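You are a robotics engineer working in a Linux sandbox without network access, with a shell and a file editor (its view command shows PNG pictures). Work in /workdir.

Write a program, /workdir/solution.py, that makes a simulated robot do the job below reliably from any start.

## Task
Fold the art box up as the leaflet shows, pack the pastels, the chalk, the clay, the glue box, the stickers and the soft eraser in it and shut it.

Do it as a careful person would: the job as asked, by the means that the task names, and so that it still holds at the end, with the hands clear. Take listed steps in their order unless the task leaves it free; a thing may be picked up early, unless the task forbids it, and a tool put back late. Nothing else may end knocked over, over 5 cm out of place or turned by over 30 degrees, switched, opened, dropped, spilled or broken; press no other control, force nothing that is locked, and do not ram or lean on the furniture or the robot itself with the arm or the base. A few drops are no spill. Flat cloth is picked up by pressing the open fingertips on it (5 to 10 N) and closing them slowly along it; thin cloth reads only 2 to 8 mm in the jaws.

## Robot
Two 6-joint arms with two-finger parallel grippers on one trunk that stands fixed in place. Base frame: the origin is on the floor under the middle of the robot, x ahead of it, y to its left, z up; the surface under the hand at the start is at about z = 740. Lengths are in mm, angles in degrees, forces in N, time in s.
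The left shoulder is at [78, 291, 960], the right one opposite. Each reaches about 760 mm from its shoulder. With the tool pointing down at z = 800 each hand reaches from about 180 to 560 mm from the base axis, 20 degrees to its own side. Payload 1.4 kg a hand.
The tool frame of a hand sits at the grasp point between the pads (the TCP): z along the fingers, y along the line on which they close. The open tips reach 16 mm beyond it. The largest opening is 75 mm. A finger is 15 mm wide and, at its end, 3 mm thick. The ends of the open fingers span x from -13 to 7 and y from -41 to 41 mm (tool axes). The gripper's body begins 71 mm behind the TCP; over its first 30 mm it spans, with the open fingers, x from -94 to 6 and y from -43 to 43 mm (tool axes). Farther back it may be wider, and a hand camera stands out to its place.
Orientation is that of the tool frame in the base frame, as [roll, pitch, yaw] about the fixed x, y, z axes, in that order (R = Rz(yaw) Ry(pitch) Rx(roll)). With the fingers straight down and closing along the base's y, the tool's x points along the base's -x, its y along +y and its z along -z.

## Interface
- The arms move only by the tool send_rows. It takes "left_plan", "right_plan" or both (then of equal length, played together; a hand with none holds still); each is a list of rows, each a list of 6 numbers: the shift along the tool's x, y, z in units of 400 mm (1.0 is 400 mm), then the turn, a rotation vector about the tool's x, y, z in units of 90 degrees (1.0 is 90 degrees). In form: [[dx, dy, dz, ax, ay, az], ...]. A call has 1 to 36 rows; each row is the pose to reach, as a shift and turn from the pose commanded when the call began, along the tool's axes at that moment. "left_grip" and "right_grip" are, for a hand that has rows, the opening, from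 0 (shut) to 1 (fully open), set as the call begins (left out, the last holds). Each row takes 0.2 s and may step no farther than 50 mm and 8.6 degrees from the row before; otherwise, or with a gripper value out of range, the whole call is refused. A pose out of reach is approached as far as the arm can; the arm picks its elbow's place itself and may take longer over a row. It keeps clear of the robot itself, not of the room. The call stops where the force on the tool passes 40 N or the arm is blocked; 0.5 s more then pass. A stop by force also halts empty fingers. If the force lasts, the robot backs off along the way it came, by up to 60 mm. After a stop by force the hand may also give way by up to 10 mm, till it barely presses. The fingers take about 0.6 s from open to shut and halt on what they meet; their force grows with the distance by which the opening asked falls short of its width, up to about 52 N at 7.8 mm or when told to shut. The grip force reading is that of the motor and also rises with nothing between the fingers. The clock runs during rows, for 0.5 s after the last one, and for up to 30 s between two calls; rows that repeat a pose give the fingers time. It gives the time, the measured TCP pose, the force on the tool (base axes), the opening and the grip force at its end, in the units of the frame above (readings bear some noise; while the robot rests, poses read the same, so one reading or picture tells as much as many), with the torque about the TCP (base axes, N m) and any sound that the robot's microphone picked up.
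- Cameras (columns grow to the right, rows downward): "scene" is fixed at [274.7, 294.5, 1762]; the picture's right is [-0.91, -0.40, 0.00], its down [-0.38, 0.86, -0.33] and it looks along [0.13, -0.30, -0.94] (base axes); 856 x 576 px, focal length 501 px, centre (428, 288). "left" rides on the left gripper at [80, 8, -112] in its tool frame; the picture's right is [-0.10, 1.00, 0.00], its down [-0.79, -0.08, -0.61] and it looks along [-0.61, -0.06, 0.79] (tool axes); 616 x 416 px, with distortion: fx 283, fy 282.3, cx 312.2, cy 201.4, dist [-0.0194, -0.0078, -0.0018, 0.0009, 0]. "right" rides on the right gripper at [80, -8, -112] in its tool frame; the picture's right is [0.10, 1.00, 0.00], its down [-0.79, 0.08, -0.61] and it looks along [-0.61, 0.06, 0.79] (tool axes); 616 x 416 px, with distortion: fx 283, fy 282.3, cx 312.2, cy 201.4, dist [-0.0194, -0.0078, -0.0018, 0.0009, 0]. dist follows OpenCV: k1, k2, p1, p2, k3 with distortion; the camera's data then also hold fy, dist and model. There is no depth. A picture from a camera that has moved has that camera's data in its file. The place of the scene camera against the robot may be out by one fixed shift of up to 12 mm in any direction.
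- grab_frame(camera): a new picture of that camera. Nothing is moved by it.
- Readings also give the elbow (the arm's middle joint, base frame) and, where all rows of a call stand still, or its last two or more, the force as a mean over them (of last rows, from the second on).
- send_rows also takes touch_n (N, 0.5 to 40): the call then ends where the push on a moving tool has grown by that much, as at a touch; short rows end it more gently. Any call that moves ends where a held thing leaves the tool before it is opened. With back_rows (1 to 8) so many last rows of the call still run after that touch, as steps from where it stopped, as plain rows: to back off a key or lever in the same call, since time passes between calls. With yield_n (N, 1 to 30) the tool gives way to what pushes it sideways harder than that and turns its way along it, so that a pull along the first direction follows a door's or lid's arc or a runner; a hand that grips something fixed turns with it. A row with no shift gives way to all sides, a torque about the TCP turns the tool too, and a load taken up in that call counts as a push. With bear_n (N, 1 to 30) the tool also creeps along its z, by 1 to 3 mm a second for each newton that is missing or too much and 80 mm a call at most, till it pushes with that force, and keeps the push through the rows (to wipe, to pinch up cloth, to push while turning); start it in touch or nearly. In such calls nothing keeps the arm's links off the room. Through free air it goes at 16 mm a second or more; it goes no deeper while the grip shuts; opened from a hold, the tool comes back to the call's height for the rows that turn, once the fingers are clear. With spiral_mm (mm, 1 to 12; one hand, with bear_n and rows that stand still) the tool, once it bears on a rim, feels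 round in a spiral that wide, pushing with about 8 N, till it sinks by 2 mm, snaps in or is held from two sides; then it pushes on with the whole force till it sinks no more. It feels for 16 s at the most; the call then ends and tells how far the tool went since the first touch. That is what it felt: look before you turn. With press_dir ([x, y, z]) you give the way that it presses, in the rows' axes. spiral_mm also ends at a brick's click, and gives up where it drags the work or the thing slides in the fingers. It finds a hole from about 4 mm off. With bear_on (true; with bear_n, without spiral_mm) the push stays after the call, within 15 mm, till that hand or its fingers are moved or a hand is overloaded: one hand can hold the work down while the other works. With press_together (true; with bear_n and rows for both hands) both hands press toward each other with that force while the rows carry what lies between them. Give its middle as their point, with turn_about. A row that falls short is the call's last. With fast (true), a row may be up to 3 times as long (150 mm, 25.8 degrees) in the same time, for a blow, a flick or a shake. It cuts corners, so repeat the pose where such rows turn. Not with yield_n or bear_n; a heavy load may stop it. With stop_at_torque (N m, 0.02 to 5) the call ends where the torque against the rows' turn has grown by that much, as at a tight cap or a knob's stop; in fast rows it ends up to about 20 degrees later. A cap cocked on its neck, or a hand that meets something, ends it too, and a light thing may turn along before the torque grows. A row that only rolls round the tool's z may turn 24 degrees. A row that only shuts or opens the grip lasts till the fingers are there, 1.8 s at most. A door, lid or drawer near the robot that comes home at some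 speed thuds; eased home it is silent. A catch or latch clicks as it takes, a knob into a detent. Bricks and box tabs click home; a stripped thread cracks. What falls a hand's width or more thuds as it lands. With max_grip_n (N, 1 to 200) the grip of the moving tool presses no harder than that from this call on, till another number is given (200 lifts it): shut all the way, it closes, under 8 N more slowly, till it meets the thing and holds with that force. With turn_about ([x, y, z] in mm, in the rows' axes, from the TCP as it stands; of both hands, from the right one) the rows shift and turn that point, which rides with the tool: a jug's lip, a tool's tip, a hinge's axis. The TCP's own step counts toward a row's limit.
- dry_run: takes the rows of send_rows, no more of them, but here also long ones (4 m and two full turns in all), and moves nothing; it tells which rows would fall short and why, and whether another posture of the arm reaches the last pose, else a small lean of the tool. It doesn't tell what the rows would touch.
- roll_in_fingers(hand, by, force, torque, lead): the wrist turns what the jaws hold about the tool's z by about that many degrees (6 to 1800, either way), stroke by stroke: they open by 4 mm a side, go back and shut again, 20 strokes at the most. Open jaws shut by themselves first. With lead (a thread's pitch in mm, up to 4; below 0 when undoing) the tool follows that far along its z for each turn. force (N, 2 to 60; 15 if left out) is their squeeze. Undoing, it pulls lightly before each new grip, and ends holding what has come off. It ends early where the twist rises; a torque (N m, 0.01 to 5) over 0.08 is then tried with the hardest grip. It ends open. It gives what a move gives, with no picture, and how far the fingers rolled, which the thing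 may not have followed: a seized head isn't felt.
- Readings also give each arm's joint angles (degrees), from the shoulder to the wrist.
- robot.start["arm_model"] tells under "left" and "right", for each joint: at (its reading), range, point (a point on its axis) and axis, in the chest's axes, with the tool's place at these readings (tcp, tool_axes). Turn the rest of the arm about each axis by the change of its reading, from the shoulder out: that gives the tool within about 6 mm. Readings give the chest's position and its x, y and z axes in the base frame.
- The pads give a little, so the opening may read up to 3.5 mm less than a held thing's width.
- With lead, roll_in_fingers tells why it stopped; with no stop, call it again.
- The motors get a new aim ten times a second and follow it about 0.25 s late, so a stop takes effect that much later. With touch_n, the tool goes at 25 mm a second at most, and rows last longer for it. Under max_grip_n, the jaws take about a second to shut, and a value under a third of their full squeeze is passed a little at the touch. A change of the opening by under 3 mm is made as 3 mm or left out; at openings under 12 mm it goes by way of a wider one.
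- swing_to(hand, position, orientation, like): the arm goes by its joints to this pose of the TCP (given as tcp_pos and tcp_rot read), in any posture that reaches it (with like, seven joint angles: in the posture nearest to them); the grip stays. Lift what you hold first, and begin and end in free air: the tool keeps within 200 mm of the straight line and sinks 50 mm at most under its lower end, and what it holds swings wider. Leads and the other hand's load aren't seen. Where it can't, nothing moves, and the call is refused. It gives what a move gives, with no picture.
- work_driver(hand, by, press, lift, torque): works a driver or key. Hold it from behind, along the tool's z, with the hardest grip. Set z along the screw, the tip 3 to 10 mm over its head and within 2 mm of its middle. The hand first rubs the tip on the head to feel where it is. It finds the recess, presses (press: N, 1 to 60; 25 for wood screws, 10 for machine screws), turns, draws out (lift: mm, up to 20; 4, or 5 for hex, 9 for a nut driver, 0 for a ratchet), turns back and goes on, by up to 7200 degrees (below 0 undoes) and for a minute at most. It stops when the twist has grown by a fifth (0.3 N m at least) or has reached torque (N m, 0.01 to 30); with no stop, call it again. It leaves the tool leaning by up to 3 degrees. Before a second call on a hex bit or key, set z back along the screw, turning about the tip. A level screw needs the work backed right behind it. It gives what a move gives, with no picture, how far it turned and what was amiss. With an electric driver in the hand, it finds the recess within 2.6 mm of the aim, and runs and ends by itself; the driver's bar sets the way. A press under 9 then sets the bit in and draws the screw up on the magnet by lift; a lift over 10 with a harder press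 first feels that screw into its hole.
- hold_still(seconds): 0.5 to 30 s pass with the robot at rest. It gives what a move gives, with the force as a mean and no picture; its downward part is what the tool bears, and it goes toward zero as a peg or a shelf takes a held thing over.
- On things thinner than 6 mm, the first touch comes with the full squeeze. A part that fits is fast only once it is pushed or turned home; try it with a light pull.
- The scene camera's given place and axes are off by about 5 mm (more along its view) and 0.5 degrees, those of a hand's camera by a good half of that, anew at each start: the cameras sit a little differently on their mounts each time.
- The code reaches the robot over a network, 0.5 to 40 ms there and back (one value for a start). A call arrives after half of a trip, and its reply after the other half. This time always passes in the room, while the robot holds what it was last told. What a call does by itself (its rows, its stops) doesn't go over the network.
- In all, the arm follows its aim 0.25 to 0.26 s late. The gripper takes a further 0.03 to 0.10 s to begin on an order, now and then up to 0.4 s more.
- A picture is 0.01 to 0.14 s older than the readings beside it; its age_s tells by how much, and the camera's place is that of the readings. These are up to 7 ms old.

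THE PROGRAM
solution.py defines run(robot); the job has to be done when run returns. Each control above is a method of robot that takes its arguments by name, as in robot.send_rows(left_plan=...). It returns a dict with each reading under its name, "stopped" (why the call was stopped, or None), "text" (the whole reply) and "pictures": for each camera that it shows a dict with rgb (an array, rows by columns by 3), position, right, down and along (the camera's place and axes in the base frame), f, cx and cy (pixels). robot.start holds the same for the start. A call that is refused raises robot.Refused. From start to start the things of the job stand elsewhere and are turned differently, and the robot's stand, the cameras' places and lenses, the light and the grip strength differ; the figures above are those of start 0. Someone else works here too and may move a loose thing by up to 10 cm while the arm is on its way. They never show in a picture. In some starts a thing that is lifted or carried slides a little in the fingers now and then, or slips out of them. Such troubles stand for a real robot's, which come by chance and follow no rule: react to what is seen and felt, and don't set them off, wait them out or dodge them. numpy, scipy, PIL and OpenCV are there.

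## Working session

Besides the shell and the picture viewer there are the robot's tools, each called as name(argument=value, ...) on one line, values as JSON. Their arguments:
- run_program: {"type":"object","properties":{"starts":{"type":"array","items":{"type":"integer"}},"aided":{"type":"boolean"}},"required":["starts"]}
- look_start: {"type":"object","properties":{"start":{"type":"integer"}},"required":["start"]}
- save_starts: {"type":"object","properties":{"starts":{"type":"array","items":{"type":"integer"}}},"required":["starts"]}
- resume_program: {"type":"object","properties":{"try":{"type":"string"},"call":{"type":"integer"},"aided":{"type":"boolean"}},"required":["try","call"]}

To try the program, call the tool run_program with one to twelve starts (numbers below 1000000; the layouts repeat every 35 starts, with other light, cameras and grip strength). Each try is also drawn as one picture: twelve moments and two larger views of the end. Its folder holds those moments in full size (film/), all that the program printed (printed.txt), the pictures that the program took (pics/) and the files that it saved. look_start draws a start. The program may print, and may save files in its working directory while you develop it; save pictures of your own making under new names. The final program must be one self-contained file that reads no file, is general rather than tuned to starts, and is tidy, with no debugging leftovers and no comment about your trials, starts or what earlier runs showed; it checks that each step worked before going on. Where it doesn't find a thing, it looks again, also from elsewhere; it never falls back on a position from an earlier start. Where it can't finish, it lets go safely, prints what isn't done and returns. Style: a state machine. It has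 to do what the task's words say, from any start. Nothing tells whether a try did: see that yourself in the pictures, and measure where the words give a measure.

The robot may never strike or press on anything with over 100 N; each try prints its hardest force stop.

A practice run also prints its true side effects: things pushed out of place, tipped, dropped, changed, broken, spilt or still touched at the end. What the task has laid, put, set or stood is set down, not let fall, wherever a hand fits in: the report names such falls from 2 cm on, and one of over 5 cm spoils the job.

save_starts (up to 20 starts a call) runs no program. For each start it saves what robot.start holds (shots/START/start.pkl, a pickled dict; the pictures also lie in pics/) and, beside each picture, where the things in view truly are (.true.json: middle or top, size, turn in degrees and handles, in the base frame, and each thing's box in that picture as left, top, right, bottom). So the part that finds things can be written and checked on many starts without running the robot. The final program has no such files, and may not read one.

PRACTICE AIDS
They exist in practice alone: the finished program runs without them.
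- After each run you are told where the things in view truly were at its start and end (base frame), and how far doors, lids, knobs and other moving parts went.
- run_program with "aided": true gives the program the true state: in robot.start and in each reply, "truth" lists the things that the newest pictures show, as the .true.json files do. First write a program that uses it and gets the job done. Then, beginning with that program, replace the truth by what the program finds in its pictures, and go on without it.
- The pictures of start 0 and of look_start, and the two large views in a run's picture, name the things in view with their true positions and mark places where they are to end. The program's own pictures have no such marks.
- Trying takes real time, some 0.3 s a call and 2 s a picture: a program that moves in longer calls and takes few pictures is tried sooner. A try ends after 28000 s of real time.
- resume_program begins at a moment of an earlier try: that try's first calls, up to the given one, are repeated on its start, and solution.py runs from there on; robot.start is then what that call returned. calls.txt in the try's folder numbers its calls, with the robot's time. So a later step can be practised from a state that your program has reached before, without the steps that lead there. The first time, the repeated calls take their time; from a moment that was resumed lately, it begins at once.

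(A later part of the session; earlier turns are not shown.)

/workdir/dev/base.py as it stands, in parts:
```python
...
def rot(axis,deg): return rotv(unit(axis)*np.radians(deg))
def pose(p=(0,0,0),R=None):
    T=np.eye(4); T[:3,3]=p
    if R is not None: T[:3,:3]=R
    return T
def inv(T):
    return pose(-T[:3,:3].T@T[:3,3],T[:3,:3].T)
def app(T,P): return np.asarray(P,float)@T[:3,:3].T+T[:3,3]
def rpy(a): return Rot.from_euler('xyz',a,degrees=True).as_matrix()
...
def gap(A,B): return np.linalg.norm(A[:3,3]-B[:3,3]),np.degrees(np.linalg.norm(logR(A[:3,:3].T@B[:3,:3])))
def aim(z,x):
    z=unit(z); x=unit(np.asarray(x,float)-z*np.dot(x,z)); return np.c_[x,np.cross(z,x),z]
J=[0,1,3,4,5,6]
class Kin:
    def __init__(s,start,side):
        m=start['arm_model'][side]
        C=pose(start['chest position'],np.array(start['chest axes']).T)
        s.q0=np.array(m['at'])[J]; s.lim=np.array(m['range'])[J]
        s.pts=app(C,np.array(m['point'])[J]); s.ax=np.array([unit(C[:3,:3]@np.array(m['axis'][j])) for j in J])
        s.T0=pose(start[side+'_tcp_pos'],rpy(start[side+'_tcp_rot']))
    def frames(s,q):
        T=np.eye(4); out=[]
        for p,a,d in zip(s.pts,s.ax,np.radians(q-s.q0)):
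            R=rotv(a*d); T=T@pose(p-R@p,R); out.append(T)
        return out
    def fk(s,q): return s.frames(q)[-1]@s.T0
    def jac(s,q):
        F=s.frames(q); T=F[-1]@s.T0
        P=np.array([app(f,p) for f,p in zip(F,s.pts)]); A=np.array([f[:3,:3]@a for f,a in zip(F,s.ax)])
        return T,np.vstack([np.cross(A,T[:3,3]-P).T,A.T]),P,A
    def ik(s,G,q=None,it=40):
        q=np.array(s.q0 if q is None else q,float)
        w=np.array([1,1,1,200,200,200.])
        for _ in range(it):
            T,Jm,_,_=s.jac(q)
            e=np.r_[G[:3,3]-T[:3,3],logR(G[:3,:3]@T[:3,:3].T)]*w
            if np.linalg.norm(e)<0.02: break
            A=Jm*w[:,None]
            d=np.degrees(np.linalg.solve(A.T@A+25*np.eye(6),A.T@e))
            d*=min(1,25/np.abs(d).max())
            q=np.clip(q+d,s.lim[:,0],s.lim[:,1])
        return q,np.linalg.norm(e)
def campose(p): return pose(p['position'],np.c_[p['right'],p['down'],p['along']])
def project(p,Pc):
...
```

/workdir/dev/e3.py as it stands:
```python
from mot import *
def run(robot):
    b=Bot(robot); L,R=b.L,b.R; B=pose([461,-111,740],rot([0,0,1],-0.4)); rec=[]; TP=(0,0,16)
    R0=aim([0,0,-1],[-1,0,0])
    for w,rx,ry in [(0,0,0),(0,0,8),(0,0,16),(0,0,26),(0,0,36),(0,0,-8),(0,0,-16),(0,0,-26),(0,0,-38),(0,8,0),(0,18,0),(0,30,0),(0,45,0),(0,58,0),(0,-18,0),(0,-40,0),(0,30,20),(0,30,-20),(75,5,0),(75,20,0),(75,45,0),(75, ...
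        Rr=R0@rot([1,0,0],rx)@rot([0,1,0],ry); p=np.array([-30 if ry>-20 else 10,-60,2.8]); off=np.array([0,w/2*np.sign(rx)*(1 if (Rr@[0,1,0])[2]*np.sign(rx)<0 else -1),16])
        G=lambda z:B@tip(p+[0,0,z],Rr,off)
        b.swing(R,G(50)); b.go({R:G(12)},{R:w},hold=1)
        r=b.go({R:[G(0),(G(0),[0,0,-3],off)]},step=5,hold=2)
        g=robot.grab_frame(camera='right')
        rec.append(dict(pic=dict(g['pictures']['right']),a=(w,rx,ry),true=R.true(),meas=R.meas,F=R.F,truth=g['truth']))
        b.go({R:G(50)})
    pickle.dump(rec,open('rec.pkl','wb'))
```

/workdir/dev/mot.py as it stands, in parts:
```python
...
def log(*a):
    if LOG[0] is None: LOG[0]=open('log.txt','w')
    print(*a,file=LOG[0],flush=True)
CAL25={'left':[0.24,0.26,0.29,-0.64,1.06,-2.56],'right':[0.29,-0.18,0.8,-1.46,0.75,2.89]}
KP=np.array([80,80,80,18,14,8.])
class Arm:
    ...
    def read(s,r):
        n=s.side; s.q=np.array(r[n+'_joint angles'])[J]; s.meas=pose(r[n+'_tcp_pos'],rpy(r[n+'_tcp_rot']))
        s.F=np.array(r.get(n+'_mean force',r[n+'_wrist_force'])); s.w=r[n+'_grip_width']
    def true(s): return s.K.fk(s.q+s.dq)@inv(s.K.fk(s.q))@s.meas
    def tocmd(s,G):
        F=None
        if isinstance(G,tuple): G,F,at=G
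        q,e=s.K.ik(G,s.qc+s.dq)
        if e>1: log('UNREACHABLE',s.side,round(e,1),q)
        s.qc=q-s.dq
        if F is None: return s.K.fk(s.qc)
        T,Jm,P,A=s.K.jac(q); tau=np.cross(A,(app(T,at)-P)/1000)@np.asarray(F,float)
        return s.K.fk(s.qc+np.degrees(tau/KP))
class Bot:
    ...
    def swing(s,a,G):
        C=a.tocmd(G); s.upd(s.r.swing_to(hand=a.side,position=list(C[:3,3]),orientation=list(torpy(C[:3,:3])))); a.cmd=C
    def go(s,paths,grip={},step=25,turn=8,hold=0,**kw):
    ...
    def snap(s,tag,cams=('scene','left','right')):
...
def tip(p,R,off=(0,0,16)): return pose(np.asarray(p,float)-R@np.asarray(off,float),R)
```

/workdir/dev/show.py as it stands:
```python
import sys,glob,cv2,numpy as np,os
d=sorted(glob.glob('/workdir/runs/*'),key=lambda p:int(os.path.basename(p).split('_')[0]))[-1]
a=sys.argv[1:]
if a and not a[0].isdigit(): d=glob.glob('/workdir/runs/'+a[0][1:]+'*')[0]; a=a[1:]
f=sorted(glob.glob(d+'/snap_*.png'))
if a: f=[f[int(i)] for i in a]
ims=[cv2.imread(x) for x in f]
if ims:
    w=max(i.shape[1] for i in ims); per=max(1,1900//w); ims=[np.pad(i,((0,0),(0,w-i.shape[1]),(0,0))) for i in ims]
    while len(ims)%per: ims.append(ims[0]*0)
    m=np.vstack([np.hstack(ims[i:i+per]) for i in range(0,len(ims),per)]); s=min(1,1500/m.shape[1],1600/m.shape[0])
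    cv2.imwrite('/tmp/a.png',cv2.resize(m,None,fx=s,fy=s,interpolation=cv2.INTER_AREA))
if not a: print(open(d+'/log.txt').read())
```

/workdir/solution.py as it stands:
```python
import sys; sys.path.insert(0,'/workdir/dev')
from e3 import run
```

```bash
cd /workdir/runs/008_start25; cut -c1-330 log.txt | head -40
```

```text
UNREACHABLE right 125.7 [14.7 77.1 27.  88.  83.5 13.7]
UNREACHABLE right 74.6 [14.7 88.9 13.  88.  83.5 13.8]
UNREACHABLE right 62.5 [14.7 93.5  6.7 88.  83.5 13.7]
UNREACHABLE right 89.1 [14.7 82.5 28.2 88.  83.5 13.7]
UNREACHABLE right 113.2 [14.7 74.1 33.5 88.  83.5 13.7]
UNREACHABLE right 133.2 [14.  76.2 33.5 79.7 81.6 12. ]
UNREACHABLE right 110.9 [14.  80.9 33.5 79.3 81.6 12. ]
UNREACHABLE right 103.7 [14.  82.3 33.5 79.1 81.6 12. ]
UNREACHABLE right 103.7 [14.  82.3 33.5 79.1 81.6 12. ]
UNREACHABLE right 133.2 [14.  76.2 33.5 79.7 81.6 12. ]
UNREACHABLE right 41.6 [ 31.8  75.6  36.7  88.  126.8  41.8]
UNREACHABLE right 13.2 [ 31.8  79.2  38.4  88.  126.8  41.8]
UNREACHABLE right 6.9 [ 31.8  80.8  38.1  88.  126.8  41.8]
UNREACHABLE right 6.9 [ 31.8  80.8  38.1  88.  126.8  41.8]
UNREACHABLE right 41.6 [ 31.8  75.6  36.7  88.  126.8  41.8]
UNREACHABLE right 141.1 [ 34.3  76.9  38.1  88.  134.4  49.9]
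UNREACHABLE right 118.2 [ 34.3  81.6  38.1  88.  134.4  49.9]
UNREACHABLE right 110.6 [ 34.3  83.   38.1  88.  134.4  49.9]
UNREACHABLE right 110.6 [ 34.3  83.   38.1  88.  134.4  49.9]
UNREACHABLE right 69.3 [ 34.4  90.4  13.2  88.  134.5  51.7]
UNREACHABLE right 259.1 [ 12.1 118.    2.   88.   78.2  10.3]
   >> ['stops so far: 1, the hardest at 50 N', 'stopped (right hand): the force on the tool passed its limit at 50 N (the readings are from after the stop); the commanded pose is now the measured one']
UNREACHABLE right 219.6 [ 10.  118.    2.   88.   72.4   9.9]
   >> ['stops so far: 1, the hardest at 50 N']
UNREACHABLE right 209.3 [  9.9 118.    2.   88.   72.1  10.1]
UNREACHABLE right 209.3 [  9.9 118.    2.   88.   72.1  10.1]
   >> ['stops so far: 1, the hardest at 50 N']
UNREACHABLE right 252.6 [  9.9 118.    2.   88.   72.1  10. ]
   >> ['stops so far: 1, the hardest at 50 N']
UNREACHABLE right 221.8 [  2.1 118.    2.   88.   50.9   0.2]
   >> ['stops so far: 2, the hardest at 70 N', 'stopped (right hand): the force on the tool passed its limit at 70 N (the readings are from after the stop); the commanded pose is now the measured one']
UNREACHABLE right 186.8 [  1.6 118.    2.   88.   49.7   0.6]
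   >> ['stops so far: 2, the hardest at 70 N']
UNREACHABLE right 176.8 [  1.6 118.    2.   88.   49.7   0.7]
UNREACHABLE right 176.8 [  1.6 118.    2.   88.   49.7   0.7]
   >> ['stops so far: 2, the hardest at 70 N']
UNREACHABLE right 219.6 [  1.6 118.    2.   88.   49.6   0.5]
   >> ['stops so far: 2, the hardest at 70 N']
UNREACHABLE right 240.8 [ 23.5 118.    2.   88.  106.9  34.3]
   >> ['stops so far: 3, the hardest at 70 N', 'stopped (right hand): the force on the tool passed its limit at 56 N (the readings are from after the stop); the commanded pose is now the measured one']
```

View /workdir/runs/008_start25/film.png

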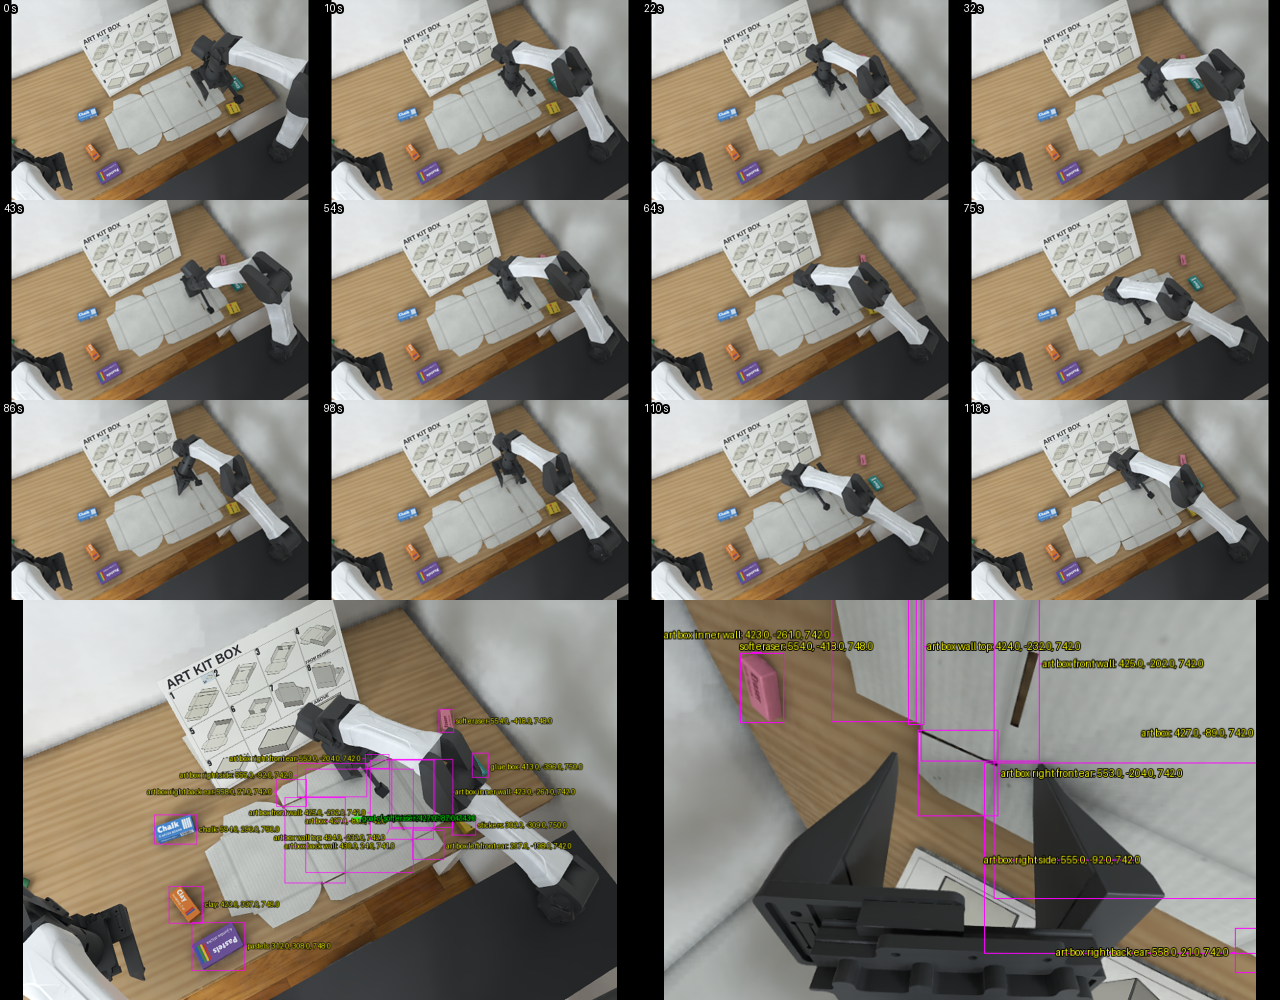

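```bash
cd /workdir/dev; python3 - <<'EOF'
s=open('base.py').read()
a=s.index('class Kin'); b=s.index('def campose')
s=s[:a]+'''import math
class Kin:
    """closed-form kinematics"""
    L1,L2,L3,BEND,R0=264.0,252.2,74.1,13.76,20.0
    W=np.array([-44.1,0,-166.2])
    lim=np.array([[-148,173],[-88,118],[2,175],[-88,88],[2,178],[-118,118.]])
    def __init__(s,start,side):
        s.sg=1 if side=='right' else -1
        s.base=np.array([60,-300.*s.sg,960])
    def chain(s,q):
        q1,q2,q3,q4,q5,q6=np.radians(q); az=s.sg*q1; up=np.array([0,0,1.])
        r=np.array([math.cos(az),math.sin(az),0]); n=np.array([-r[1],r[0],0])
        d=lambda a:r*math.sin(a)+up*math.cos(a)
        S=s.base+s.R0*r; E=S+s.L1*d(q2); P=E+s.L2*d(q2+q3-math.radians(s.BEND)); u=d(q2+q3+q4); Wp=P+s.L3*u
        a5=d(q2+q3+q4+math.pi/2); z=u*math.sin(q5)+s.sg*n*math.cos(q5)
        y0=np.cross(z,a5); x=a5*math.cos(q6)+s.sg*y0*math.sin(q6)
        R=np.c_[x,np.cross(z,x),z]
        return pose(Wp-R@s.W,R),np.array([s.base,S,E,P,Wp,Wp]),np.array([s.sg*up,n,n,n,s.sg*a5,s.sg*z])
    def fk(s,q): return s.chain(q)[0]
    def jac(s,q):
        T,P,A=s.chain(q); return T,np.vstack([np.cross(A,T[:3,3]-P).T,A.T]),P,A
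    def ik(s,G):
        """joint angles and their least distance from a limit (negative: out of reach)"""
        Wp=G[:3,:3]@s.W+G[:3,3]-s.base; az=math.atan2(Wp[1],Wp[0]); c,sn=math.cos(az),math.sin(az)
        M=np.array([[c,sn,0],[-sn,c,0],[0,0,1]])@G[:3,:3]; x,z=M[:,0],M[:,2]
        q5=math.acos(max(-1,min(1,s.sg*z[1]))); ph=math.atan2(z[0],z[2])%(2*math.pi)
        pr=math.hypot(Wp[0],Wp[1])-s.R0-s.L3*math.sin(ph); pz=Wp[2]-s.L3*math.cos(ph); D=math.hypot(pr,pz)
        k=(D*D-s.L1**2-s.L2**2)/(2*s.L1*s.L2); e=math.acos(max(-1,min(1,k)))
        q2=math.atan2(pr,pz)-math.atan2(s.L2*math.sin(e),s.L1+s.L2*math.cos(e)); q3=e+math.radians(s.BEND)
        a5=np.array([math.cos(ph),0,-math.sin(ph)]); y0=(z[1]*a5[2],z[2]*a5[0]-z[0]*a5[2],-z[1]*a5[0])
        q6=math.atan2(s.sg*(x@y0),x@a5)
        q=np.degrees([s.sg*az,q2,q3,ph-q2-q3,q5,q6])
        return q,min((q-s.lim[:,0]).min(),(s.lim[:,1]-q).min(),(s.L1+s.L2-4-D)/2)
'''+s[b:]
open('base.py','w').write(s)
s=open('mot.py').read()
s=s.replace('''q,e=s.K.ik(G,s.qc+s.dq)
        if e>1: log('UNREACHABLE',s.side,round(e,1),q)''','''q,e=s.K.ik(G)
        if e<0: log('UNREACHABLE',s.side,round(e,1),q); raise Exception('unreachable')''')
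open('mot.py','w').write(s)
EOF
cat > t1.py <<'EOF'
from base import *
st,rec=pickle.load(open('../runs/004_start25/rec.pkl','rb'))
Ks={s:Kin(st,s) for s in ('left','right')}
E=[]
for i,r in enumerate(rec):
    s=r['side']; T=pose(r[s+'_tcp_pos'],rpy(r[s+'_tcp_rot'])); q=np.array(r[s+'_joint angles'])[J]
    F=Ks[s].fk(q); qc,m=Ks[s].ik(T); E.append(np.r_[(inv(T)@F)[:3,3],gap(F,T)[1],qc-q])
    T0,Jm,_,_=Ks[s].jac(q); d=np.array([1,2,-1,1,2,3])*1e-3; assert np.abs((Ks[s].fk(q+d)-T0)[:3,3]-Jm[:3]@np.radians(d)).max()<1e-5
np.set_printoptions(precision=2);E=np.array(E); print(E[:24].mean(0),E[:24].std(0),E[24:].mean(0),E[24:].std(0),sep='\n')
EOF
python3 t1.py
cat > e2.py <<'EOF'
from mot import *
def run(robot):
    b=Bot(robot); L,R=b.L,b.R; B=pose([461,-111,740],rot([0,0,1],-0.4))
    b.swing(R,pose([300,-300,900],aim([0,0,-1],[-1,0,0])))
    RL=aim([0,-0.6,-1],[-1,0,0]); TP=(0,0,14)
    b.swing(L,B@tip([30,70,60],RL))
    b.go({L:B@tip([30,70,10],RL)},{L:0},hold=2)
    b.go({L:[B@tip([30,70,2],RL),(B@tip([30,70,2],RL),[0,0,-12],TP)]},step=5,hold=2)
    def trial(name,Rr,OF,w,Fin,Fdn,y=-40):
        G=lambda x,z:B@tip([x,y,z],Rr,OF)
        def rep(t): log(name,t,app(inv(B)@R.true(),OF),R.F)
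        b.swing(R,G(-162,70)); b.go({R:G(-162,10)},{R:w},hold=1)
        b.go({R:[G(-162,0),(G(-162,0),[0,0,-Fdn],OF)]},hold=1,step=5); rep('down')
        b.go({R:[(G(-154,0),[0,0,-Fdn],OF),(G(-154,0),[Fin,0,-Fdn],OF)]},hold=1,step=5); rep('in')
        P=[]
        for a in (0,3,6,10,20):
            r=53; c,s=np.cos(np.radians(a)),np.sin(np.radians(a)); P.append((G(-101.5-r*c,r*s),[Fin*c,0,-Fin*s+(0.5 if a else -1)],OF))
        b.go({R:P},hold=1,step=3); rep('up'); b.snap(name,('right',))
        b.go({R:[G(-175,18),G(-175,70)]}); b.snap(name+' after',('right',))
    for tilt in (5,20,40):
        trial(f'inner{tilt}',rot([0,1,0],-tilt)@aim([0,0,-1],[0,-1,0]),(0,37.5,14),75,4,3)
EOF
sed -i 's/from e[0-9]* /from e2 /' ../solution.py
```

```text
[ 0.07 -0.03 -0.12  0.09  0.    0.03 -0.02  0.   -0.01  0.02]
[0.29 0.29 0.22 0.03 0.04 0.06 0.1  0.08 0.04 0.04]
[ 0.15  0.14 -0.04  0.07 -0.01  0.03 -0.03  0.03  0.   -0.03]
[0.25 0.22 0.21 0.03 0.04 0.04 0.06 0.05 0.04 0.04]
```

run_program(starts=[25], aided=true)

```text
start 25: the program ran to its end; ended at 40 s after 28 calls; force stops 0; side effects: art box is still touched; picture: runs/009_start25/film.png
truly, at the start (base frame, mm): art box middle [461.0, -111.0, 741.0], turned 0.0 degrees; pastels middle [312.0, 308.0, 748.0], turned 93.0 degrees; art box inside top [461.0, -110.0, 743.0], turned 0.0 degrees; chalk middle [594.0, 296.0, 750.0], turned -97.0 degrees; clay middle [423.0, 337.0, 749.0], turned -167.0 degrees; glue box middle [413.0, -396.0, 750.0], turned 1.0 degrees; stickers middle [310.0, -307.0, 750.0], turned -9.0 degrees; soft eraser middle [554.0, -418.0, 748.0], turned -25.0 degrees; art box left front ear middle [332.0, -223.0, 741.0], turned to -0.0 degrees (shut 90.0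, open 0.0); art box left side middle [333.0, -110.0, 741.0], turned to 0.0 degrees (shut 90.0, open 0.0); art box front wall middle [460.0, -225.0, 741.0], turned to -0.0 degrees (shut 90.0, open 0.0); art box wall top middle [460.0, -255.0, 741.0], turned to -0.0 degrees (shut 90.0, open 0.0); art box inner wall middle [460.0, -284.0, 741.0], turned to -0.0 degrees (shut 90.0, open 0.0); art box left back ear middle [334.0, 2.0, 741.0], turned to 0.0 degrees (shut 90.0, open 0.0); art box back wall middle [462.0, 2.0, 741.0], turned to -0.0 degrees (shut 90.0, open 0.0); art box right front ear middle [588.0, -225.0, 741.0], turned to -0.0 degrees (shut 90.0, open 0.0)
truly, at the end (base frame, mm): art box middle [462.0, -112.0, 741.0], turned 0.0 degrees; pastels middle [312.0, 308.0, 748.0], turned 93.0 degrees; art box inside top [462.0, -110.0, 743.0], turned 0.0 degrees; chalk middle [594.0, 296.0, 750.0], turned -97.0 degrees; clay middle [423.0, 337.0, 749.0], turned -167.0 degrees; glue box middle [413.0, -396.0, 750.0], turned 1.0 degrees; stickers middle [310.0, -307.0, 750.0], turned -9.0 degrees; soft eraser middle [554.0, -418.0, 748.0], turned -25.0 degrees; art box back wall middle [462.0, 1.0, 741.0], turned to 0.0 degrees (shut 90.0, open 0.0); art box right back ear middle [590.0, 1.0, 742.0], turned to 0.0 degrees (shut 90.0, open 0.0); art box left side middle [334.0, -112.0, 742.0], turned to 0.8 degrees (shut 90.0, open 0.0); art box right side middle [590.0, -112.0, 742.0], turned to 0.0 degrees (shut 90.0, open 0.0); art box left front ear middle [334.0, -225.0, 742.0], turned to -0.0 degrees (shut 90.0, open 0.0); art box lid middle [462.0, 109.0, 741.0], turned to -0.0 degrees (shut 90.0, open 0.0); art box left back ear middle [334.0, 1.0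, 742.0], turned to 0.0 degrees (shut 90.0, open 0.0); art box right lid wing middle [580.0, 113.0, 742.0], turned to 0.0 degrees (shut 90.0, open 0.0)
truly, parts that move: art box left front ear turns from 90 (shut) to 0 (open) degrees: -0 at the start, -0 to -0 on the way, -0 at the end; art box left side turns from 90 (shut) to 0 (open) degrees: 0 at the start, 0 to 1.3 on the way, 0.8 at the end; art box front wall turns from 90 (shut) to 0 (open) degrees: -0 at the start, -0 to -0 on the way, -0 at the end; art box wall top turns from 90 (shut) to 0 (open) degrees: -0 at the start, -0 to -0 on the way, -0 at the end; art box inner wall turns from 90 (shut) to 0 (open) degrees: -0 at the start, -0 to -0 on the way, -0 at the end; art box left back ear turns from 90 (shut) to 0 (open) degrees: 0 at the start, 0 to 0 on the way, 0 at the end; art box back wall turns from 90 (shut) to 0 (open) degrees: -0 at the start, -0 to -0 on the way, 0 at the end; art box right front ear turns from 90 (shut) to 0 (open) degrees: -0 at the start, -0 to -0 on the way, -0 at the end
```

```bash
python3 /workdir/dev/show.py
```

```text
inner5 down [-163.   -39.1   -0. ] [0.4 0.  3.9]
inner5 in [-152.5  -39.4    0.2] [-2.2  0.3  0.8]
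inner5 up [-134.8  -34.    17.4] [-1.   0.9  0. ]
SNAP 0 inner5 ([461.0, -112.0, 741.0], 0.0, 0) {'ls': 1.1}
SNAP 1 inner5 after ([461.0, -112.0, 741.0], 0.0, 0) {'ls': 1.1}
inner20 down [-162.   -39.6    0.7] [0.3 0.3 5.2]
inner20 in [-152.8  -38.6    1.1] [-2.1 -1.   0.6]
inner20 up [-136.9  -34.9   20.5] [-0.8 -0.3  0.1]
SNAP 2 inner20 ([462.0, -112.0, 741.0], 0.0, 0) {'ls': 1.3}
SNAP 3 inner20 after ([462.0, -112.0, 741.0], 0.0, 0) {'ls': 1.3}
inner40 down [-161.6  -40.     1.7] [-1.7 -0.5  5.6]
inner40 in [-152.7  -40.     2.1] [-4.6 -0.8  3.2]
inner40 up [-142.3  -35.5   21.9] [-0.3  0.3 -0.3]
SNAP 4 inner40 ([462.0, -112.0, 741.0], 0.0, 0) {'ls': 0.8}
SNAP 5 inner40 after ([462.0, -112.0, 741.0], 0.0, 0) {'ls': 0.8}
```

View /tmp/a.png

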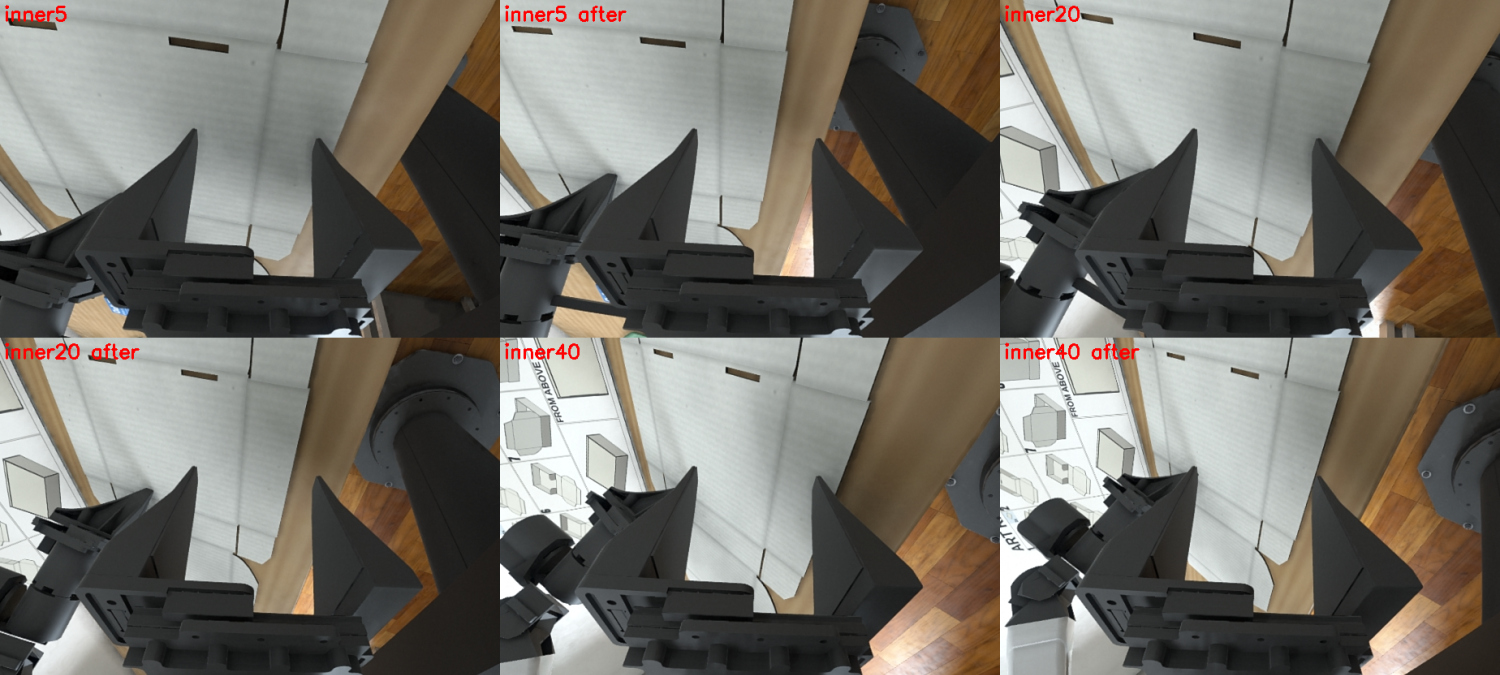

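```bash
cd /workdir/dev; cat > e2.py <<'EOF'
from mot import *
def run(robot):
    b=Bot(robot); L,R=b.L,b.R; B=pose([461,-111,740],rot([0,0,1],-0.4))
    b.swing(R,pose([300,-300,900],aim([0,0,-1],[-1,0,0])))
    RL=aim([0,-0.6,-1],[-1,0,0]); TP=(0,0,14)
    b.swing(L,B@tip([30,50,60],RL))
    b.go({L:B@tip([30,50,10],RL)},{L:0},hold=2)
    b.go({L:[B@tip([30,50,2],RL),(B@tip([30,50,2],RL),[0,0,-18],TP)]},step=5,hold=2)
    def trial(name,Rr,OF,w,Fin,Fdn,y=-40):
        G=lambda x,z:B@tip([x,y,z],Rr,OF)
        def rep(t): log(name,t,app(inv(B)@R.true(),OF),R.F)
        b.swing(R,G(-165,70)); b.go({R:G(-162,10)},{R:w},hold=1)
        b.go({R:[G(-162,0),(G(-162,0),[0,0,-Fdn],OF)]},hold=1,step=5); rep('down')
        b.go({R:[(G(-154,0),[0,0,-Fdn],OF),(G(-154,0),[Fin,0,-Fdn],OF)]},hold=1,step=5); rep('in')
        for a,up in ((0,-1),(0,0.5),(1,1.5),(3,2),(6,2),(12,2),(20,2)):
            r=53; c,s=np.cos(np.radians(a)),np.sin(np.radians(a)); b.go({R:(G(-101.5-r*c,r*s),[Fin*c,0,-Fin*s+up],OF)},step=3); rep((a,up))
        b.snap(name,('right',))
        b.go({R:[G(-175,18),G(-175,70)]}); b.snap(name+' after',('right',))
    for tilt,F in ((5,8),(25,8)):
        trial(f'inner{tilt} {F}',rot([0,1,0],-tilt)@aim([0,0,-1],[0,-1,0]),(0,37.5,14),75,F,3)
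EOF
```

```text
(no output)
```

run_program(starts=[25], aided=true)

```text
start 25: the program ran to its end; ended at 39 s after 32 calls; force stops 0; side effects: art box is still touched; picture: runs/010_start25/film.png
truly, at the start (base frame, mm): art box middle [461.0, -111.0, 741.0], turned 0.0 degrees; pastels middle [312.0, 308.0, 748.0], turned 93.0 degrees; art box inside top [461.0, -110.0, 743.0], turned 0.0 degrees; chalk middle [594.0, 296.0, 750.0], turned -97.0 degrees; clay middle [423.0, 337.0, 749.0], turned -167.0 degrees; glue box middle [413.0, -396.0, 750.0], turned 1.0 degrees; stickers middle [310.0, -307.0, 750.0], turned -9.0 degrees; soft eraser middle [554.0, -418.0, 748.0], turned -25.0 degrees; art box left front ear middle [332.0, -223.0, 741.0], turned to -0.0 degrees (shut 90.0, open 0.0); art box left side middle [333.0, -110.0, 741.0], turned to 0.0 degrees (shut 90.0, open 0.0); art box front wall middle [460.0, -225.0, 741.0], turned to -0.0 degrees (shut 90.0, open 0.0); art box wall top middle [460.0, -255.0, 741.0], turned to -0.0 degrees (shut 90.0, open 0.0); art box inner wall middle [460.0, -284.0, 741.0], turned to -0.0 degrees (shut 90.0, open 0.0); art box left back ear middle [334.0, 2.0, 741.0], turned to 0.0 degrees (shut 90.0, open 0.0); art box back wall middle [462.0, 2.0, 741.0], turned to -0.0 degrees (shut 90.0, open 0.0); art box right front ear middle [588.0, -225.0, 741.0], turned to -0.0 degrees (shut 90.0, open 0.0)
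truly, at the end (base frame, mm): art box middle [463.0, -112.0, 741.0], turned 0.0 degrees; pastels middle [312.0, 308.0, 748.0], turned 93.0 degrees; art box inside top [463.0, -110.0, 743.0], turned 0.0 degrees; chalk middle [594.0, 296.0, 750.0], turned -97.0 degrees; clay middle [423.0, 337.0, 749.0], turned -167.0 degrees; glue box middle [413.0, -396.0, 750.0], turned 1.0 degrees; stickers middle [310.0, -307.0, 750.0], turned -9.0 degrees; soft eraser middle [554.0, -418.0, 748.0], turned -25.0 degrees; art box back wall middle [463.0, 1.0, 742.0], turned to 0.0 degrees (shut 90.0, open 0.0); art box left side middle [335.0, -112.0, 742.0], turned to 0.9 degrees (shut 90.0, open 0.0); art box right back ear middle [591.0, 1.0, 742.0], turned to 0.0 degrees (shut 90.0, open 0.0); art box right side middle [591.0, -111.0, 742.0], turned to 0.0 degrees (shut 90.0, open 0.0); art box left front ear middle [336.0, -225.0, 742.0], turned to 0.0 degrees (shut 90.0, open 0.0); art box left back ear middle [335.0, 0.0, 742.0], turned to 0.0 degrees (shut 90.0, open 0.0); art box lid middle [462.0, 109.0, 742.0], turned to -0.0 degrees (shut 90.0, open 0.0); art box front wall middle [464.0, -225.0, 742.0], turned to 0.0 degrees (shut 90.0, open 0.0)
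truly, parts that move: art box left front ear turns from 90 (shut) to 0 (open) degrees: -0 at the start, -0 to -0 on the way, 0 at the end; art box left side turns from 90 (shut) to 0 (open) degrees: 0 at the start, 0 to 5.6 on the way, 0.9 at the end; art box front wall turns from 90 (shut) to 0 (open) degrees: -0 at the start, -0 to -0 on the way, 0 at the end; art box wall top turns from 90 (shut) to 0 (open) degrees: -0 at the start, -0 to -0 on the way, 0 at the end; art box inner wall turns from 90 (shut) to 0 (open) degrees: -0 at the start, -0 to -0 on the way, -0 at the end; art box left back ear turns from 90 (shut) to 0 (open) degrees: 0 at the start, 0 to 0 on the way, 0 at the end; art box back wall turns from 90 (shut) to 0 (open) degrees: -0 at the start, -0 to -0 on the way, 0 at the end; art box right front ear turns from 90 (shut) to 0 (open) degrees: -0 at the start, -0 to -0 on the way, -0 at the end
```

```bash
python3 /workdir/dev/show.py
```

```text
inner5 8 down [-163.6  -38.2    0. ] [ 0.2 -0.4  3.3]
inner5 8 in [-150.6  -40.7    0.8] [-4.6  0.4  1.3]
inner5 8 (0, -1) [-150.6  -40.7    1. ] [-4.9 -0.2  0.1]
inner5 8 (0, 0.5) [-150.4  -40.9    1.9] [-4.4 -0.4 -1.3]
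inner5 8 (1, 1.5) [-150.   -41.     2.4] [-4.9 -0.4 -1. ]
inner5 8 (3, 2) [-149.9  -41.     4.3] [-4.1 -0.7 -2. ]
inner5 8 (6, 2) [-149.9  -40.6    6.4] [-3.7  0.1 -1.9]
inner5 8 (12, 2) [-118.9  -30.    18.8] [-0.3  0.7 -0.6]
inner5 8 (20, 2) [-113.9  -30.6   23.9] [-1.3 -0.5 -0.2]
SNAP 0 inner5 8 ([462.0, -112.0, 741.0], 0.0, 0) {}
SNAP 1 inner5 8 after ([462.0, -112.0, 741.0], 0.0, 0) {}
inner25 8 down [-162.5  -39.2    0.9] [-0.9 -0.3  5.4]
inner25 8 in [-150.8  -38.9    1.7] [-4.9 -0.2  0.6]
inner25 8 (0, -1) [-150.4  -38.9    2.2] [-3.4  1.3 -0.8]
inner25 8 (0, 0.5) [-150.4  -39.3    2.2] [-5.2 -0.7 -0.6]
inner25 8 (1, 1.5) [-149.3  -39.2    3.9] [-4.7  0.7 -0.3]
inner25 8 (3, 2) [-121.3  -27.4   19.3] [ 0.7  0.1 -0.6]
inner25 8 (6, 2) [-118.3  -26.5   22.9] [-0.6  1.2 -1. ]
inner25 8 (12, 2) [-118.7  -27.5   26.2] [-0.1  0.2 -0.3]
inner25 8 (20, 2) [-119.9  -29.3   30.9] [-1.4  0.8  0.1]
SNAP 2 inner25 8 ([463.0, -112.0, 741.0], 0.0, 0) {'ls': 0.9}
SNAP 3 inner25 8 after ([463.0, -112.0, 741.0], 0.0, 0) {'ls': 0.9}
```

```bash
cd /workdir/dev; cat > e2.py <<'EOF'
from mot import *
def run(robot):
    b=Bot(robot); L,R=b.L,b.R; B=pose([461,-111,740],rot([0,0,1],-0.4))
    b.swing(R,pose([300,-300,900],aim([0,0,-1],[-1,0,0])))
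    RL=aim([0,-0.6,-1],[-1,0,0]); TP=(0,0,14)
    b.swing(L,B@tip([30,50,60],RL))
    b.go({L:B@tip([30,50,10],RL)},{L:0},hold=2)
    b.go({L:[B@tip([30,50,2],RL),(B@tip([30,50,2],RL),[0,0,-26],TP)]},step=5,hold=2); log(L.F)
    def trial(name,Rr,OF,w,Fin,Fdn,y=-20):
        G=lambda x,z:B@tip([x,y,z],Rr,OF)
        def rep(t): log(name,t,app(inv(B)@R.true(),OF),R.F)
        b.swing(R,G(-165,70)); b.go({R:G(-162,10)},{R:w},hold=1)
        b.go({R:[G(-162,0),(G(-162,0),[0,0,-Fdn],OF)]},hold=1,step=5); rep('down')
        b.go({R:[(G(-154,0),[0,0,-Fdn],OF),(G(-154,0),[Fin,0,-Fdn],OF)]},hold=1,step=5); rep('in')
        for a,up in ((0,0),(2,2),(5,3),(10,3),(15,3),(20,3),(30,3),(45,3)):
            r=53; c,s=np.cos(np.radians(a)),np.sin(np.radians(a)); b.go({R:(G(-101.5-r*c,r*s),[Fin*c-up*s*-1,0,-Fin*s+up*c],OF)},step=5); rep((a,up))
            b.snap(name,('right',))
        b.go({R:[G(-160,40),G(-175,70)]}); b.snap(name+' after',('right',))
    for tilt,F in ((5,15),):
        trial(f'inner{tilt} {F}',rot([0,1,0],-tilt)@aim([0,0,-1],[0,-1,0]),(0,37.5,14),75,F,3)
EOF
```

```text
(no output)
```

run_program(starts=[25], aided=true)

```text
start 25: the program ran to its end; ended at 29 s after 26 calls; force stops 0; side effects: art box is still touched; picture: runs/011_start25/film.png
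truly, at the start (base frame, mm): art box middle [461.0, -111.0, 741.0], turned 0.0 degrees; pastels middle [312.0, 308.0, 748.0], turned 93.0 degrees; art box inside top [461.0, -110.0, 743.0], turned 0.0 degrees; chalk middle [594.0, 296.0, 750.0], turned -97.0 degrees; clay middle [423.0, 337.0, 749.0], turned -167.0 degrees; glue box middle [413.0, -396.0, 750.0], turned 1.0 degrees; stickers middle [310.0, -307.0, 750.0], turned -9.0 degrees; soft eraser middle [554.0, -418.0, 748.0], turned -25.0 degrees; art box left front ear middle [332.0, -223.0, 741.0], turned to -0.0 degrees (shut 90.0, open 0.0); art box left side middle [333.0, -110.0, 741.0], turned to 0.0 degrees (shut 90.0, open 0.0); art box front wall middle [460.0, -225.0, 741.0], turned to -0.0 degrees (shut 90.0, open 0.0); art box wall top middle [460.0, -255.0, 741.0], turned to -0.0 degrees (shut 90.0, open 0.0); art box inner wall middle [460.0, -284.0, 741.0], turned to -0.0 degrees (shut 90.0, open 0.0); art box left back ear middle [334.0, 2.0, 741.0], turned to 0.0 degrees (shut 90.0, open 0.0); art box back wall middle [462.0, 2.0, 741.0], turned to -0.0 degrees (shut 90.0, open 0.0); art box right front ear middle [588.0, -225.0, 741.0], turned to -0.0 degrees (shut 90.0, open 0.0)
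truly, at the end (base frame, mm): art box middle [468.0, -112.0, 741.0], turned 2.0 degrees; pastels middle [312.0, 308.0, 748.0], turned 93.0 degrees; art box inside top [468.0, -110.0, 743.0], turned 2.0 degrees; chalk middle [594.0, 296.0, 750.0], turned -97.0 degrees; clay middle [423.0, 337.0, 749.0], turned -167.0 degrees; glue box middle [413.0, -396.0, 750.0], turned 1.0 degrees; stickers middle [310.0, -307.0, 750.0], turned -9.0 degrees; soft eraser middle [554.0, -418.0, 748.0], turned -25.0 degrees; art box back wall middle [465.0, 1.0, 742.0], turned to 0.0 degrees (shut 90.0, open 0.0); art box left side middle [340.0, -115.0, 742.0], turned to 0.2 degrees (shut 90.0, open 0.0); art box right back ear middle [593.0, 4.0, 742.0], turned to 0.0 degrees (shut 90.0, open 0.0); art box right side middle [597.0, -109.0, 742.0], turned to 0.0 degrees (shut 90.0, open 0.0); art box left front ear middle [343.0, -228.0, 742.0], turned to 0.0 degrees (shut 90.0, open 0.0); art box left back ear middle [337.0, -3.0, 742.0], turned to 0.0 degrees (shut 90.0, open 0.0); art box lid middle [463.0, 109.0, 742.0], turned to -0.0 degrees (shut 90.0, open 0.0); art box front wall middle [471.0, -225.0, 742.0], turned to 0.0 degrees (shut 90.0, open 0.0)
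truly, parts that move: art box left front ear turns from 90 (shut) to 0 (open) degrees: -0 at the start, -0 to -0 on the way, 0 at the end; art box left side turns from 90 (shut) to 0 (open) degrees: 0 at the start, 0 to 6.8 on the way, 0.2 at the end; art box front wall turns from 90 (shut) to 0 (open) degrees: -0 at the start, -0 to -0 on the way, 0 at the end; art box wall top turns from 90 (shut) to 0 (open) degrees: -0 at the start, -0 to -0 on the way, 0 at the end; art box inner wall turns from 90 (shut) to 0 (open) degrees: -0 at the start, -0 to -0 on the way, -0 at the end; art box left back ear turns from 90 (shut) to 0 (open) degrees: 0 at the start, 0 to 0 on the way, 0 at the end; art box back wall turns from 90 (shut) to 0 (open) degrees: -0 at the start, -0 to -0 on the way, 0 at the end; art box right front ear turns from 90 (shut) to 0 (open) degrees: -0 at the start, -0 to -0 on the way, -0 at the end
```

```bash
python3 /workdir/dev/show.py
```

```text
[-0.3  1.1 24.4]
inner5 15 down [-163.4  -18.3    0.1] [-0.6  1.1  2.6]
inner5 15 in [-143.1  -23.8    3.5] [-7.6 -1.6  0. ]
inner5 15 (0, 0) [-142.3  -23.9    5.3] [-8.  -0.3 -1.5]
SNAP 0 inner5 15 ([468.0, -112.0, 741.0], 1.0, 0) {'ls': 4.0}
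inner5 15 (2, 2) [-141.8  -24.4    7.8] [-7.9 -0.9 -1.4]
SNAP 1 inner5 15 ([468.0, -112.0, 741.0], 1.0, 0) {'ls': 6.8}
inner5 15 (5, 3) [-82.3  -6.9  25.8] [-0.5 -0.2  0.8]
SNAP 2 inner5 15 ([468.0, -112.0, 741.0], 2.0, 0) {}
inner5 15 (10, 3) [-73.7  -2.1  31.4] [-2.3 -1.5  0.6]
SNAP 3 inner5 15 ([468.0, -112.0, 741.0], 2.0, 0) {}
inner5 15 (15, 3) [-71.7  -1.2  34.3] [ 1.   1.1 -0.3]
SNAP 4 inner5 15 ([468.0, -112.0, 741.0], 2.0, 0) {}
inner5 15 (20, 3) [-73.5  -4.7  36.3] [ 0.6  1.1 -1.7]
SNAP 5 inner5 15 ([468.0, -112.0, 741.0], 2.0, 0) {}
inner5 15 (30, 3) [-74.8  -6.4  40.2] [-0.1  0.6  0.7]
SNAP 6 inner5 15 ([468.0, -112.0, 741.0], 2.0, 0) {}
inner5 15 (45, 3) [-78.9 -10.6  42.3] [-1.2 -0.8  0.3]
SNAP 7 inner5 15 ([468.0, -112.0, 741.0], 2.0, 0) {}
SNAP 8 inner5 15 after ([468.0, -112.0, 741.0], 2.0, 0) {}
```

```bash
cd /workdir/dev; sed -i 's/KP=np.array(\[80,80,80,18,14,8.\])/KP=np.array([80,80,80,10,10,10.])/' mot.py; cat > e2.py <<'EOF'
from mot import *
def run(robot):
    b=Bot(robot); L,R=b.L,b.R; B=pose([461,-111,740],rot([0,0,1],-0.4))
    b.swing(R,pose([300,-300,900],aim([0,0,-1],[-1,0,0])))
    RL=aim([0.2,-0.7,-1],[-1,0,0]); TP=(0,0,14); H=np.array([125,60,0.])
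    b.swing(L,B@tip(H+[0,0,60],RL))
    b.go({L:B@tip(H+[0,0,10],RL)},{L:0},hold=2)
    b.go({L:[B@tip(H+[0,0,2],RL),(B@tip(H+[0,0,2],RL),[0,0,-16],TP)]},step=5,hold=2); log(L.F,app(inv(B)@L.true(),TP))
    def trial(name,Rr,OF,w,Fin,Fdn,y=20):
        G=lambda x,z:B@tip([x,y,z],Rr,OF)
        def rep(t): log(name,t,app(inv(B)@R.true(),OF),R.F)
        b.swing(R,G(-165,70)); b.go({R:G(-162,10)},{R:w},hold=1)
        b.go({R:[G(-162,0),(G(-162,0),[0,0,-Fdn],OF)]},hold=1,step=5); rep('down')
        b.go({R:[(G(-154,0),[0,0,-Fdn],OF),(G(-154,0),[Fin,0,-Fdn],OF)]},hold=1,step=5); rep('in')
        for a,up in ((0,0),(1,0.5),(3,0.5),(6,0.5),(10,0.5),(15,0.5),(20,0.5),(30,0.5),(40,0.5)):
            r=255; c,s=np.cos(np.radians(a)),np.sin(np.radians(a)); b.go({R:(G(101.5-r*c,r*s),[Fin*c-up*s*-1,0,-Fin*s+up*c],OF)},step=8); rep((a,up))
            b.snap(name,('scene','left'))
        b.go({R:G(-175,200)}); b.snap(name+' after',('scene','left'))
    for tilt,F in ((8,4),):
        trial(f'inner{tilt} {F}',rot([0,1,0],-tilt)@aim([0,0,-1],[0,-1,0]),(0,37.5,14),75,F,3)
EOF
```

```text
(no output)
```

run_program(starts=[25], aided=true)

```text
start 25: the program crashed; ended at 1 s after 1 calls; force stops 0; side effects: none; picture: runs/012_start25/film.png
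truly, at the start (base frame, mm): art box middle [461.0, -111.0, 741.0], turned 0.0 degrees; pastels middle [312.0, 308.0, 748.0], turned 93.0 degrees; art box inside top [461.0, -110.0, 743.0], turned 0.0 degrees; chalk middle [594.0, 296.0, 750.0], turned -97.0 degrees; clay middle [423.0, 337.0, 749.0], turned -167.0 degrees; glue box middle [413.0, -396.0, 750.0], turned 1.0 degrees; stickers middle [310.0, -307.0, 750.0], turned -9.0 degrees; soft eraser middle [554.0, -418.0, 748.0], turned -25.0 degrees; art box left front ear middle [332.0, -223.0, 741.0], turned to -0.0 degrees (shut 90.0, open 0.0); art box left side middle [333.0, -110.0, 741.0], turned to 0.0 degrees (shut 90.0, open 0.0); art box front wall middle [460.0, -225.0, 741.0], turned to -0.0 degrees (shut 90.0, open 0.0); art box wall top middle [460.0, -255.0, 741.0], turned to -0.0 degrees (shut 90.0, open 0.0); art box inner wall middle [460.0, -284.0, 741.0], turned to -0.0 degrees (shut 90.0, open 0.0); art box left back ear middle [334.0, 2.0, 741.0], turned to 0.0 degrees (shut 90.0, open 0.0); art box back wall middle [462.0, 2.0, 741.0], turned to -0.0 degrees (shut 90.0, open 0.0); art box right front ear middle [588.0, -225.0, 741.0], turned to -0.0 degrees (shut 90.0, open 0.0)
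truly, at the end (base frame, mm): art box middle [461.0, -111.0, 741.0], turned 0.0 degrees; pastels middle [312.0, 308.0, 748.0], turned 93.0 degrees; art box inside top [461.0, -110.0, 743.0], turned 0.0 degrees; chalk middle [594.0, 296.0, 750.0], turned -97.0 degrees; clay middle [423.0, 337.0, 749.0], turned -167.0 degrees; glue box middle [413.0, -396.0, 750.0], turned 1.0 degrees; stickers middle [310.0, -307.0, 750.0], turned -9.0 degrees; soft eraser middle [554.0, -418.0, 748.0], turned -25.0 degrees; art box left front ear middle [332.0, -223.0, 741.0], turned to -0.0 degrees (shut 90.0, open 0.0); art box inner wall middle [460.0, -284.0, 741.0], turned to -0.0 degrees (shut 90.0, open 0.0); art box wall top middle [460.0, -255.0, 741.0], turned to -0.0 degrees (shut 90.0, open 0.0); art box front wall middle [460.0, -225.0, 741.0], turned to -0.0 degrees (shut 90.0, open 0.0); art box left side middle [333.0, -110.0, 741.0], turned to 0.0 degrees (shut 90.0, open 0.0); art box right front ear middle [588.0, -225.0, 741.0], turned to -0.0 degrees (shut 90.0, open 0.0); art box left back ear middle [334.0, 2.0, 741.0], turned to 0.0 degrees (shut 90.0, open 0.0); art box back wall middle [462.0, 2.0, 741.0], turned to -0.0 degrees (shut 90.0, open 0.0)
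truly, parts that move: art box left front ear turns from 90 (shut) to 0 (open) degrees: -0 at the start, -0 to -0 on the way, -0 at the end; art box left side turns from 90 (shut) to 0 (open) degrees: 0 at the start, 0 to 0 on the way, 0 at the end; art box front wall turns from 90 (shut) to 0 (open) degrees: -0 at the start, -0 to -0 on the way, -0 at the end; art box wall top turns from 90 (shut) to 0 (open) degrees: -0 at the start, -0 to -0 on the way, -0 at the end; art box inner wall turns from 90 (shut) to 0 (open) degrees: -0 at the start, -0 to -0 on the way, -0 at the end; art box left back ear turns from 90 (shut) to 0 (open) degrees: 0 at the start, 0 to 0 on the way, 0 at the end; art box back wall turns from 90 (shut) to 0 (open) degrees: -0 at the start, -0 to -0 on the way, -0 at the end; art box right front ear turns from 90 (shut) to 0 (open) degrees: -0 at the start, -0 to -0 on the way, -0 at the end
Traceback (most recent call last):
  File "/workdir/dev/e2.py", line 6, in run
    b.swing(L,B@tip(H+[0,0,60],RL))
    ~~~~~~~^^^^^^^^^^^^^^^^^^^^^^^^
  File "/workdir/dev/mot.py", line 35, in swing
    C=a.tocmd(G); s.upd(s.r.swing_to(hand=a.side,position=list(C[:3,3]),orientation=list(torpy(C[:3,:3])))); a.cmd=C
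  File "/workdir/dev/mot.py", line 19, in tocmd
    if e<0: log('UNREACHABLE',s.side,round(e,1),q); raise Exception('unreachable')
                                                    ^^^^^^^^^^^^^^^^^^^^^^^^^^^^^^
Exception: unreachable
```

```bash
python3 /workdir/dev/show.py; python3 /workdir/dev/show.py 4 7 9
```

```text
UNREACHABLE left -16.9 [24.3 83.7 13.8 57.6 63.2 32.9]
Traceback (most recent call last):
  File "/workdir/dev/show.py", line 6, in <module>
    if a: f=[f[int(i)] for i in a]
             ~^^^^^^^^
IndexError: list index out of range
```

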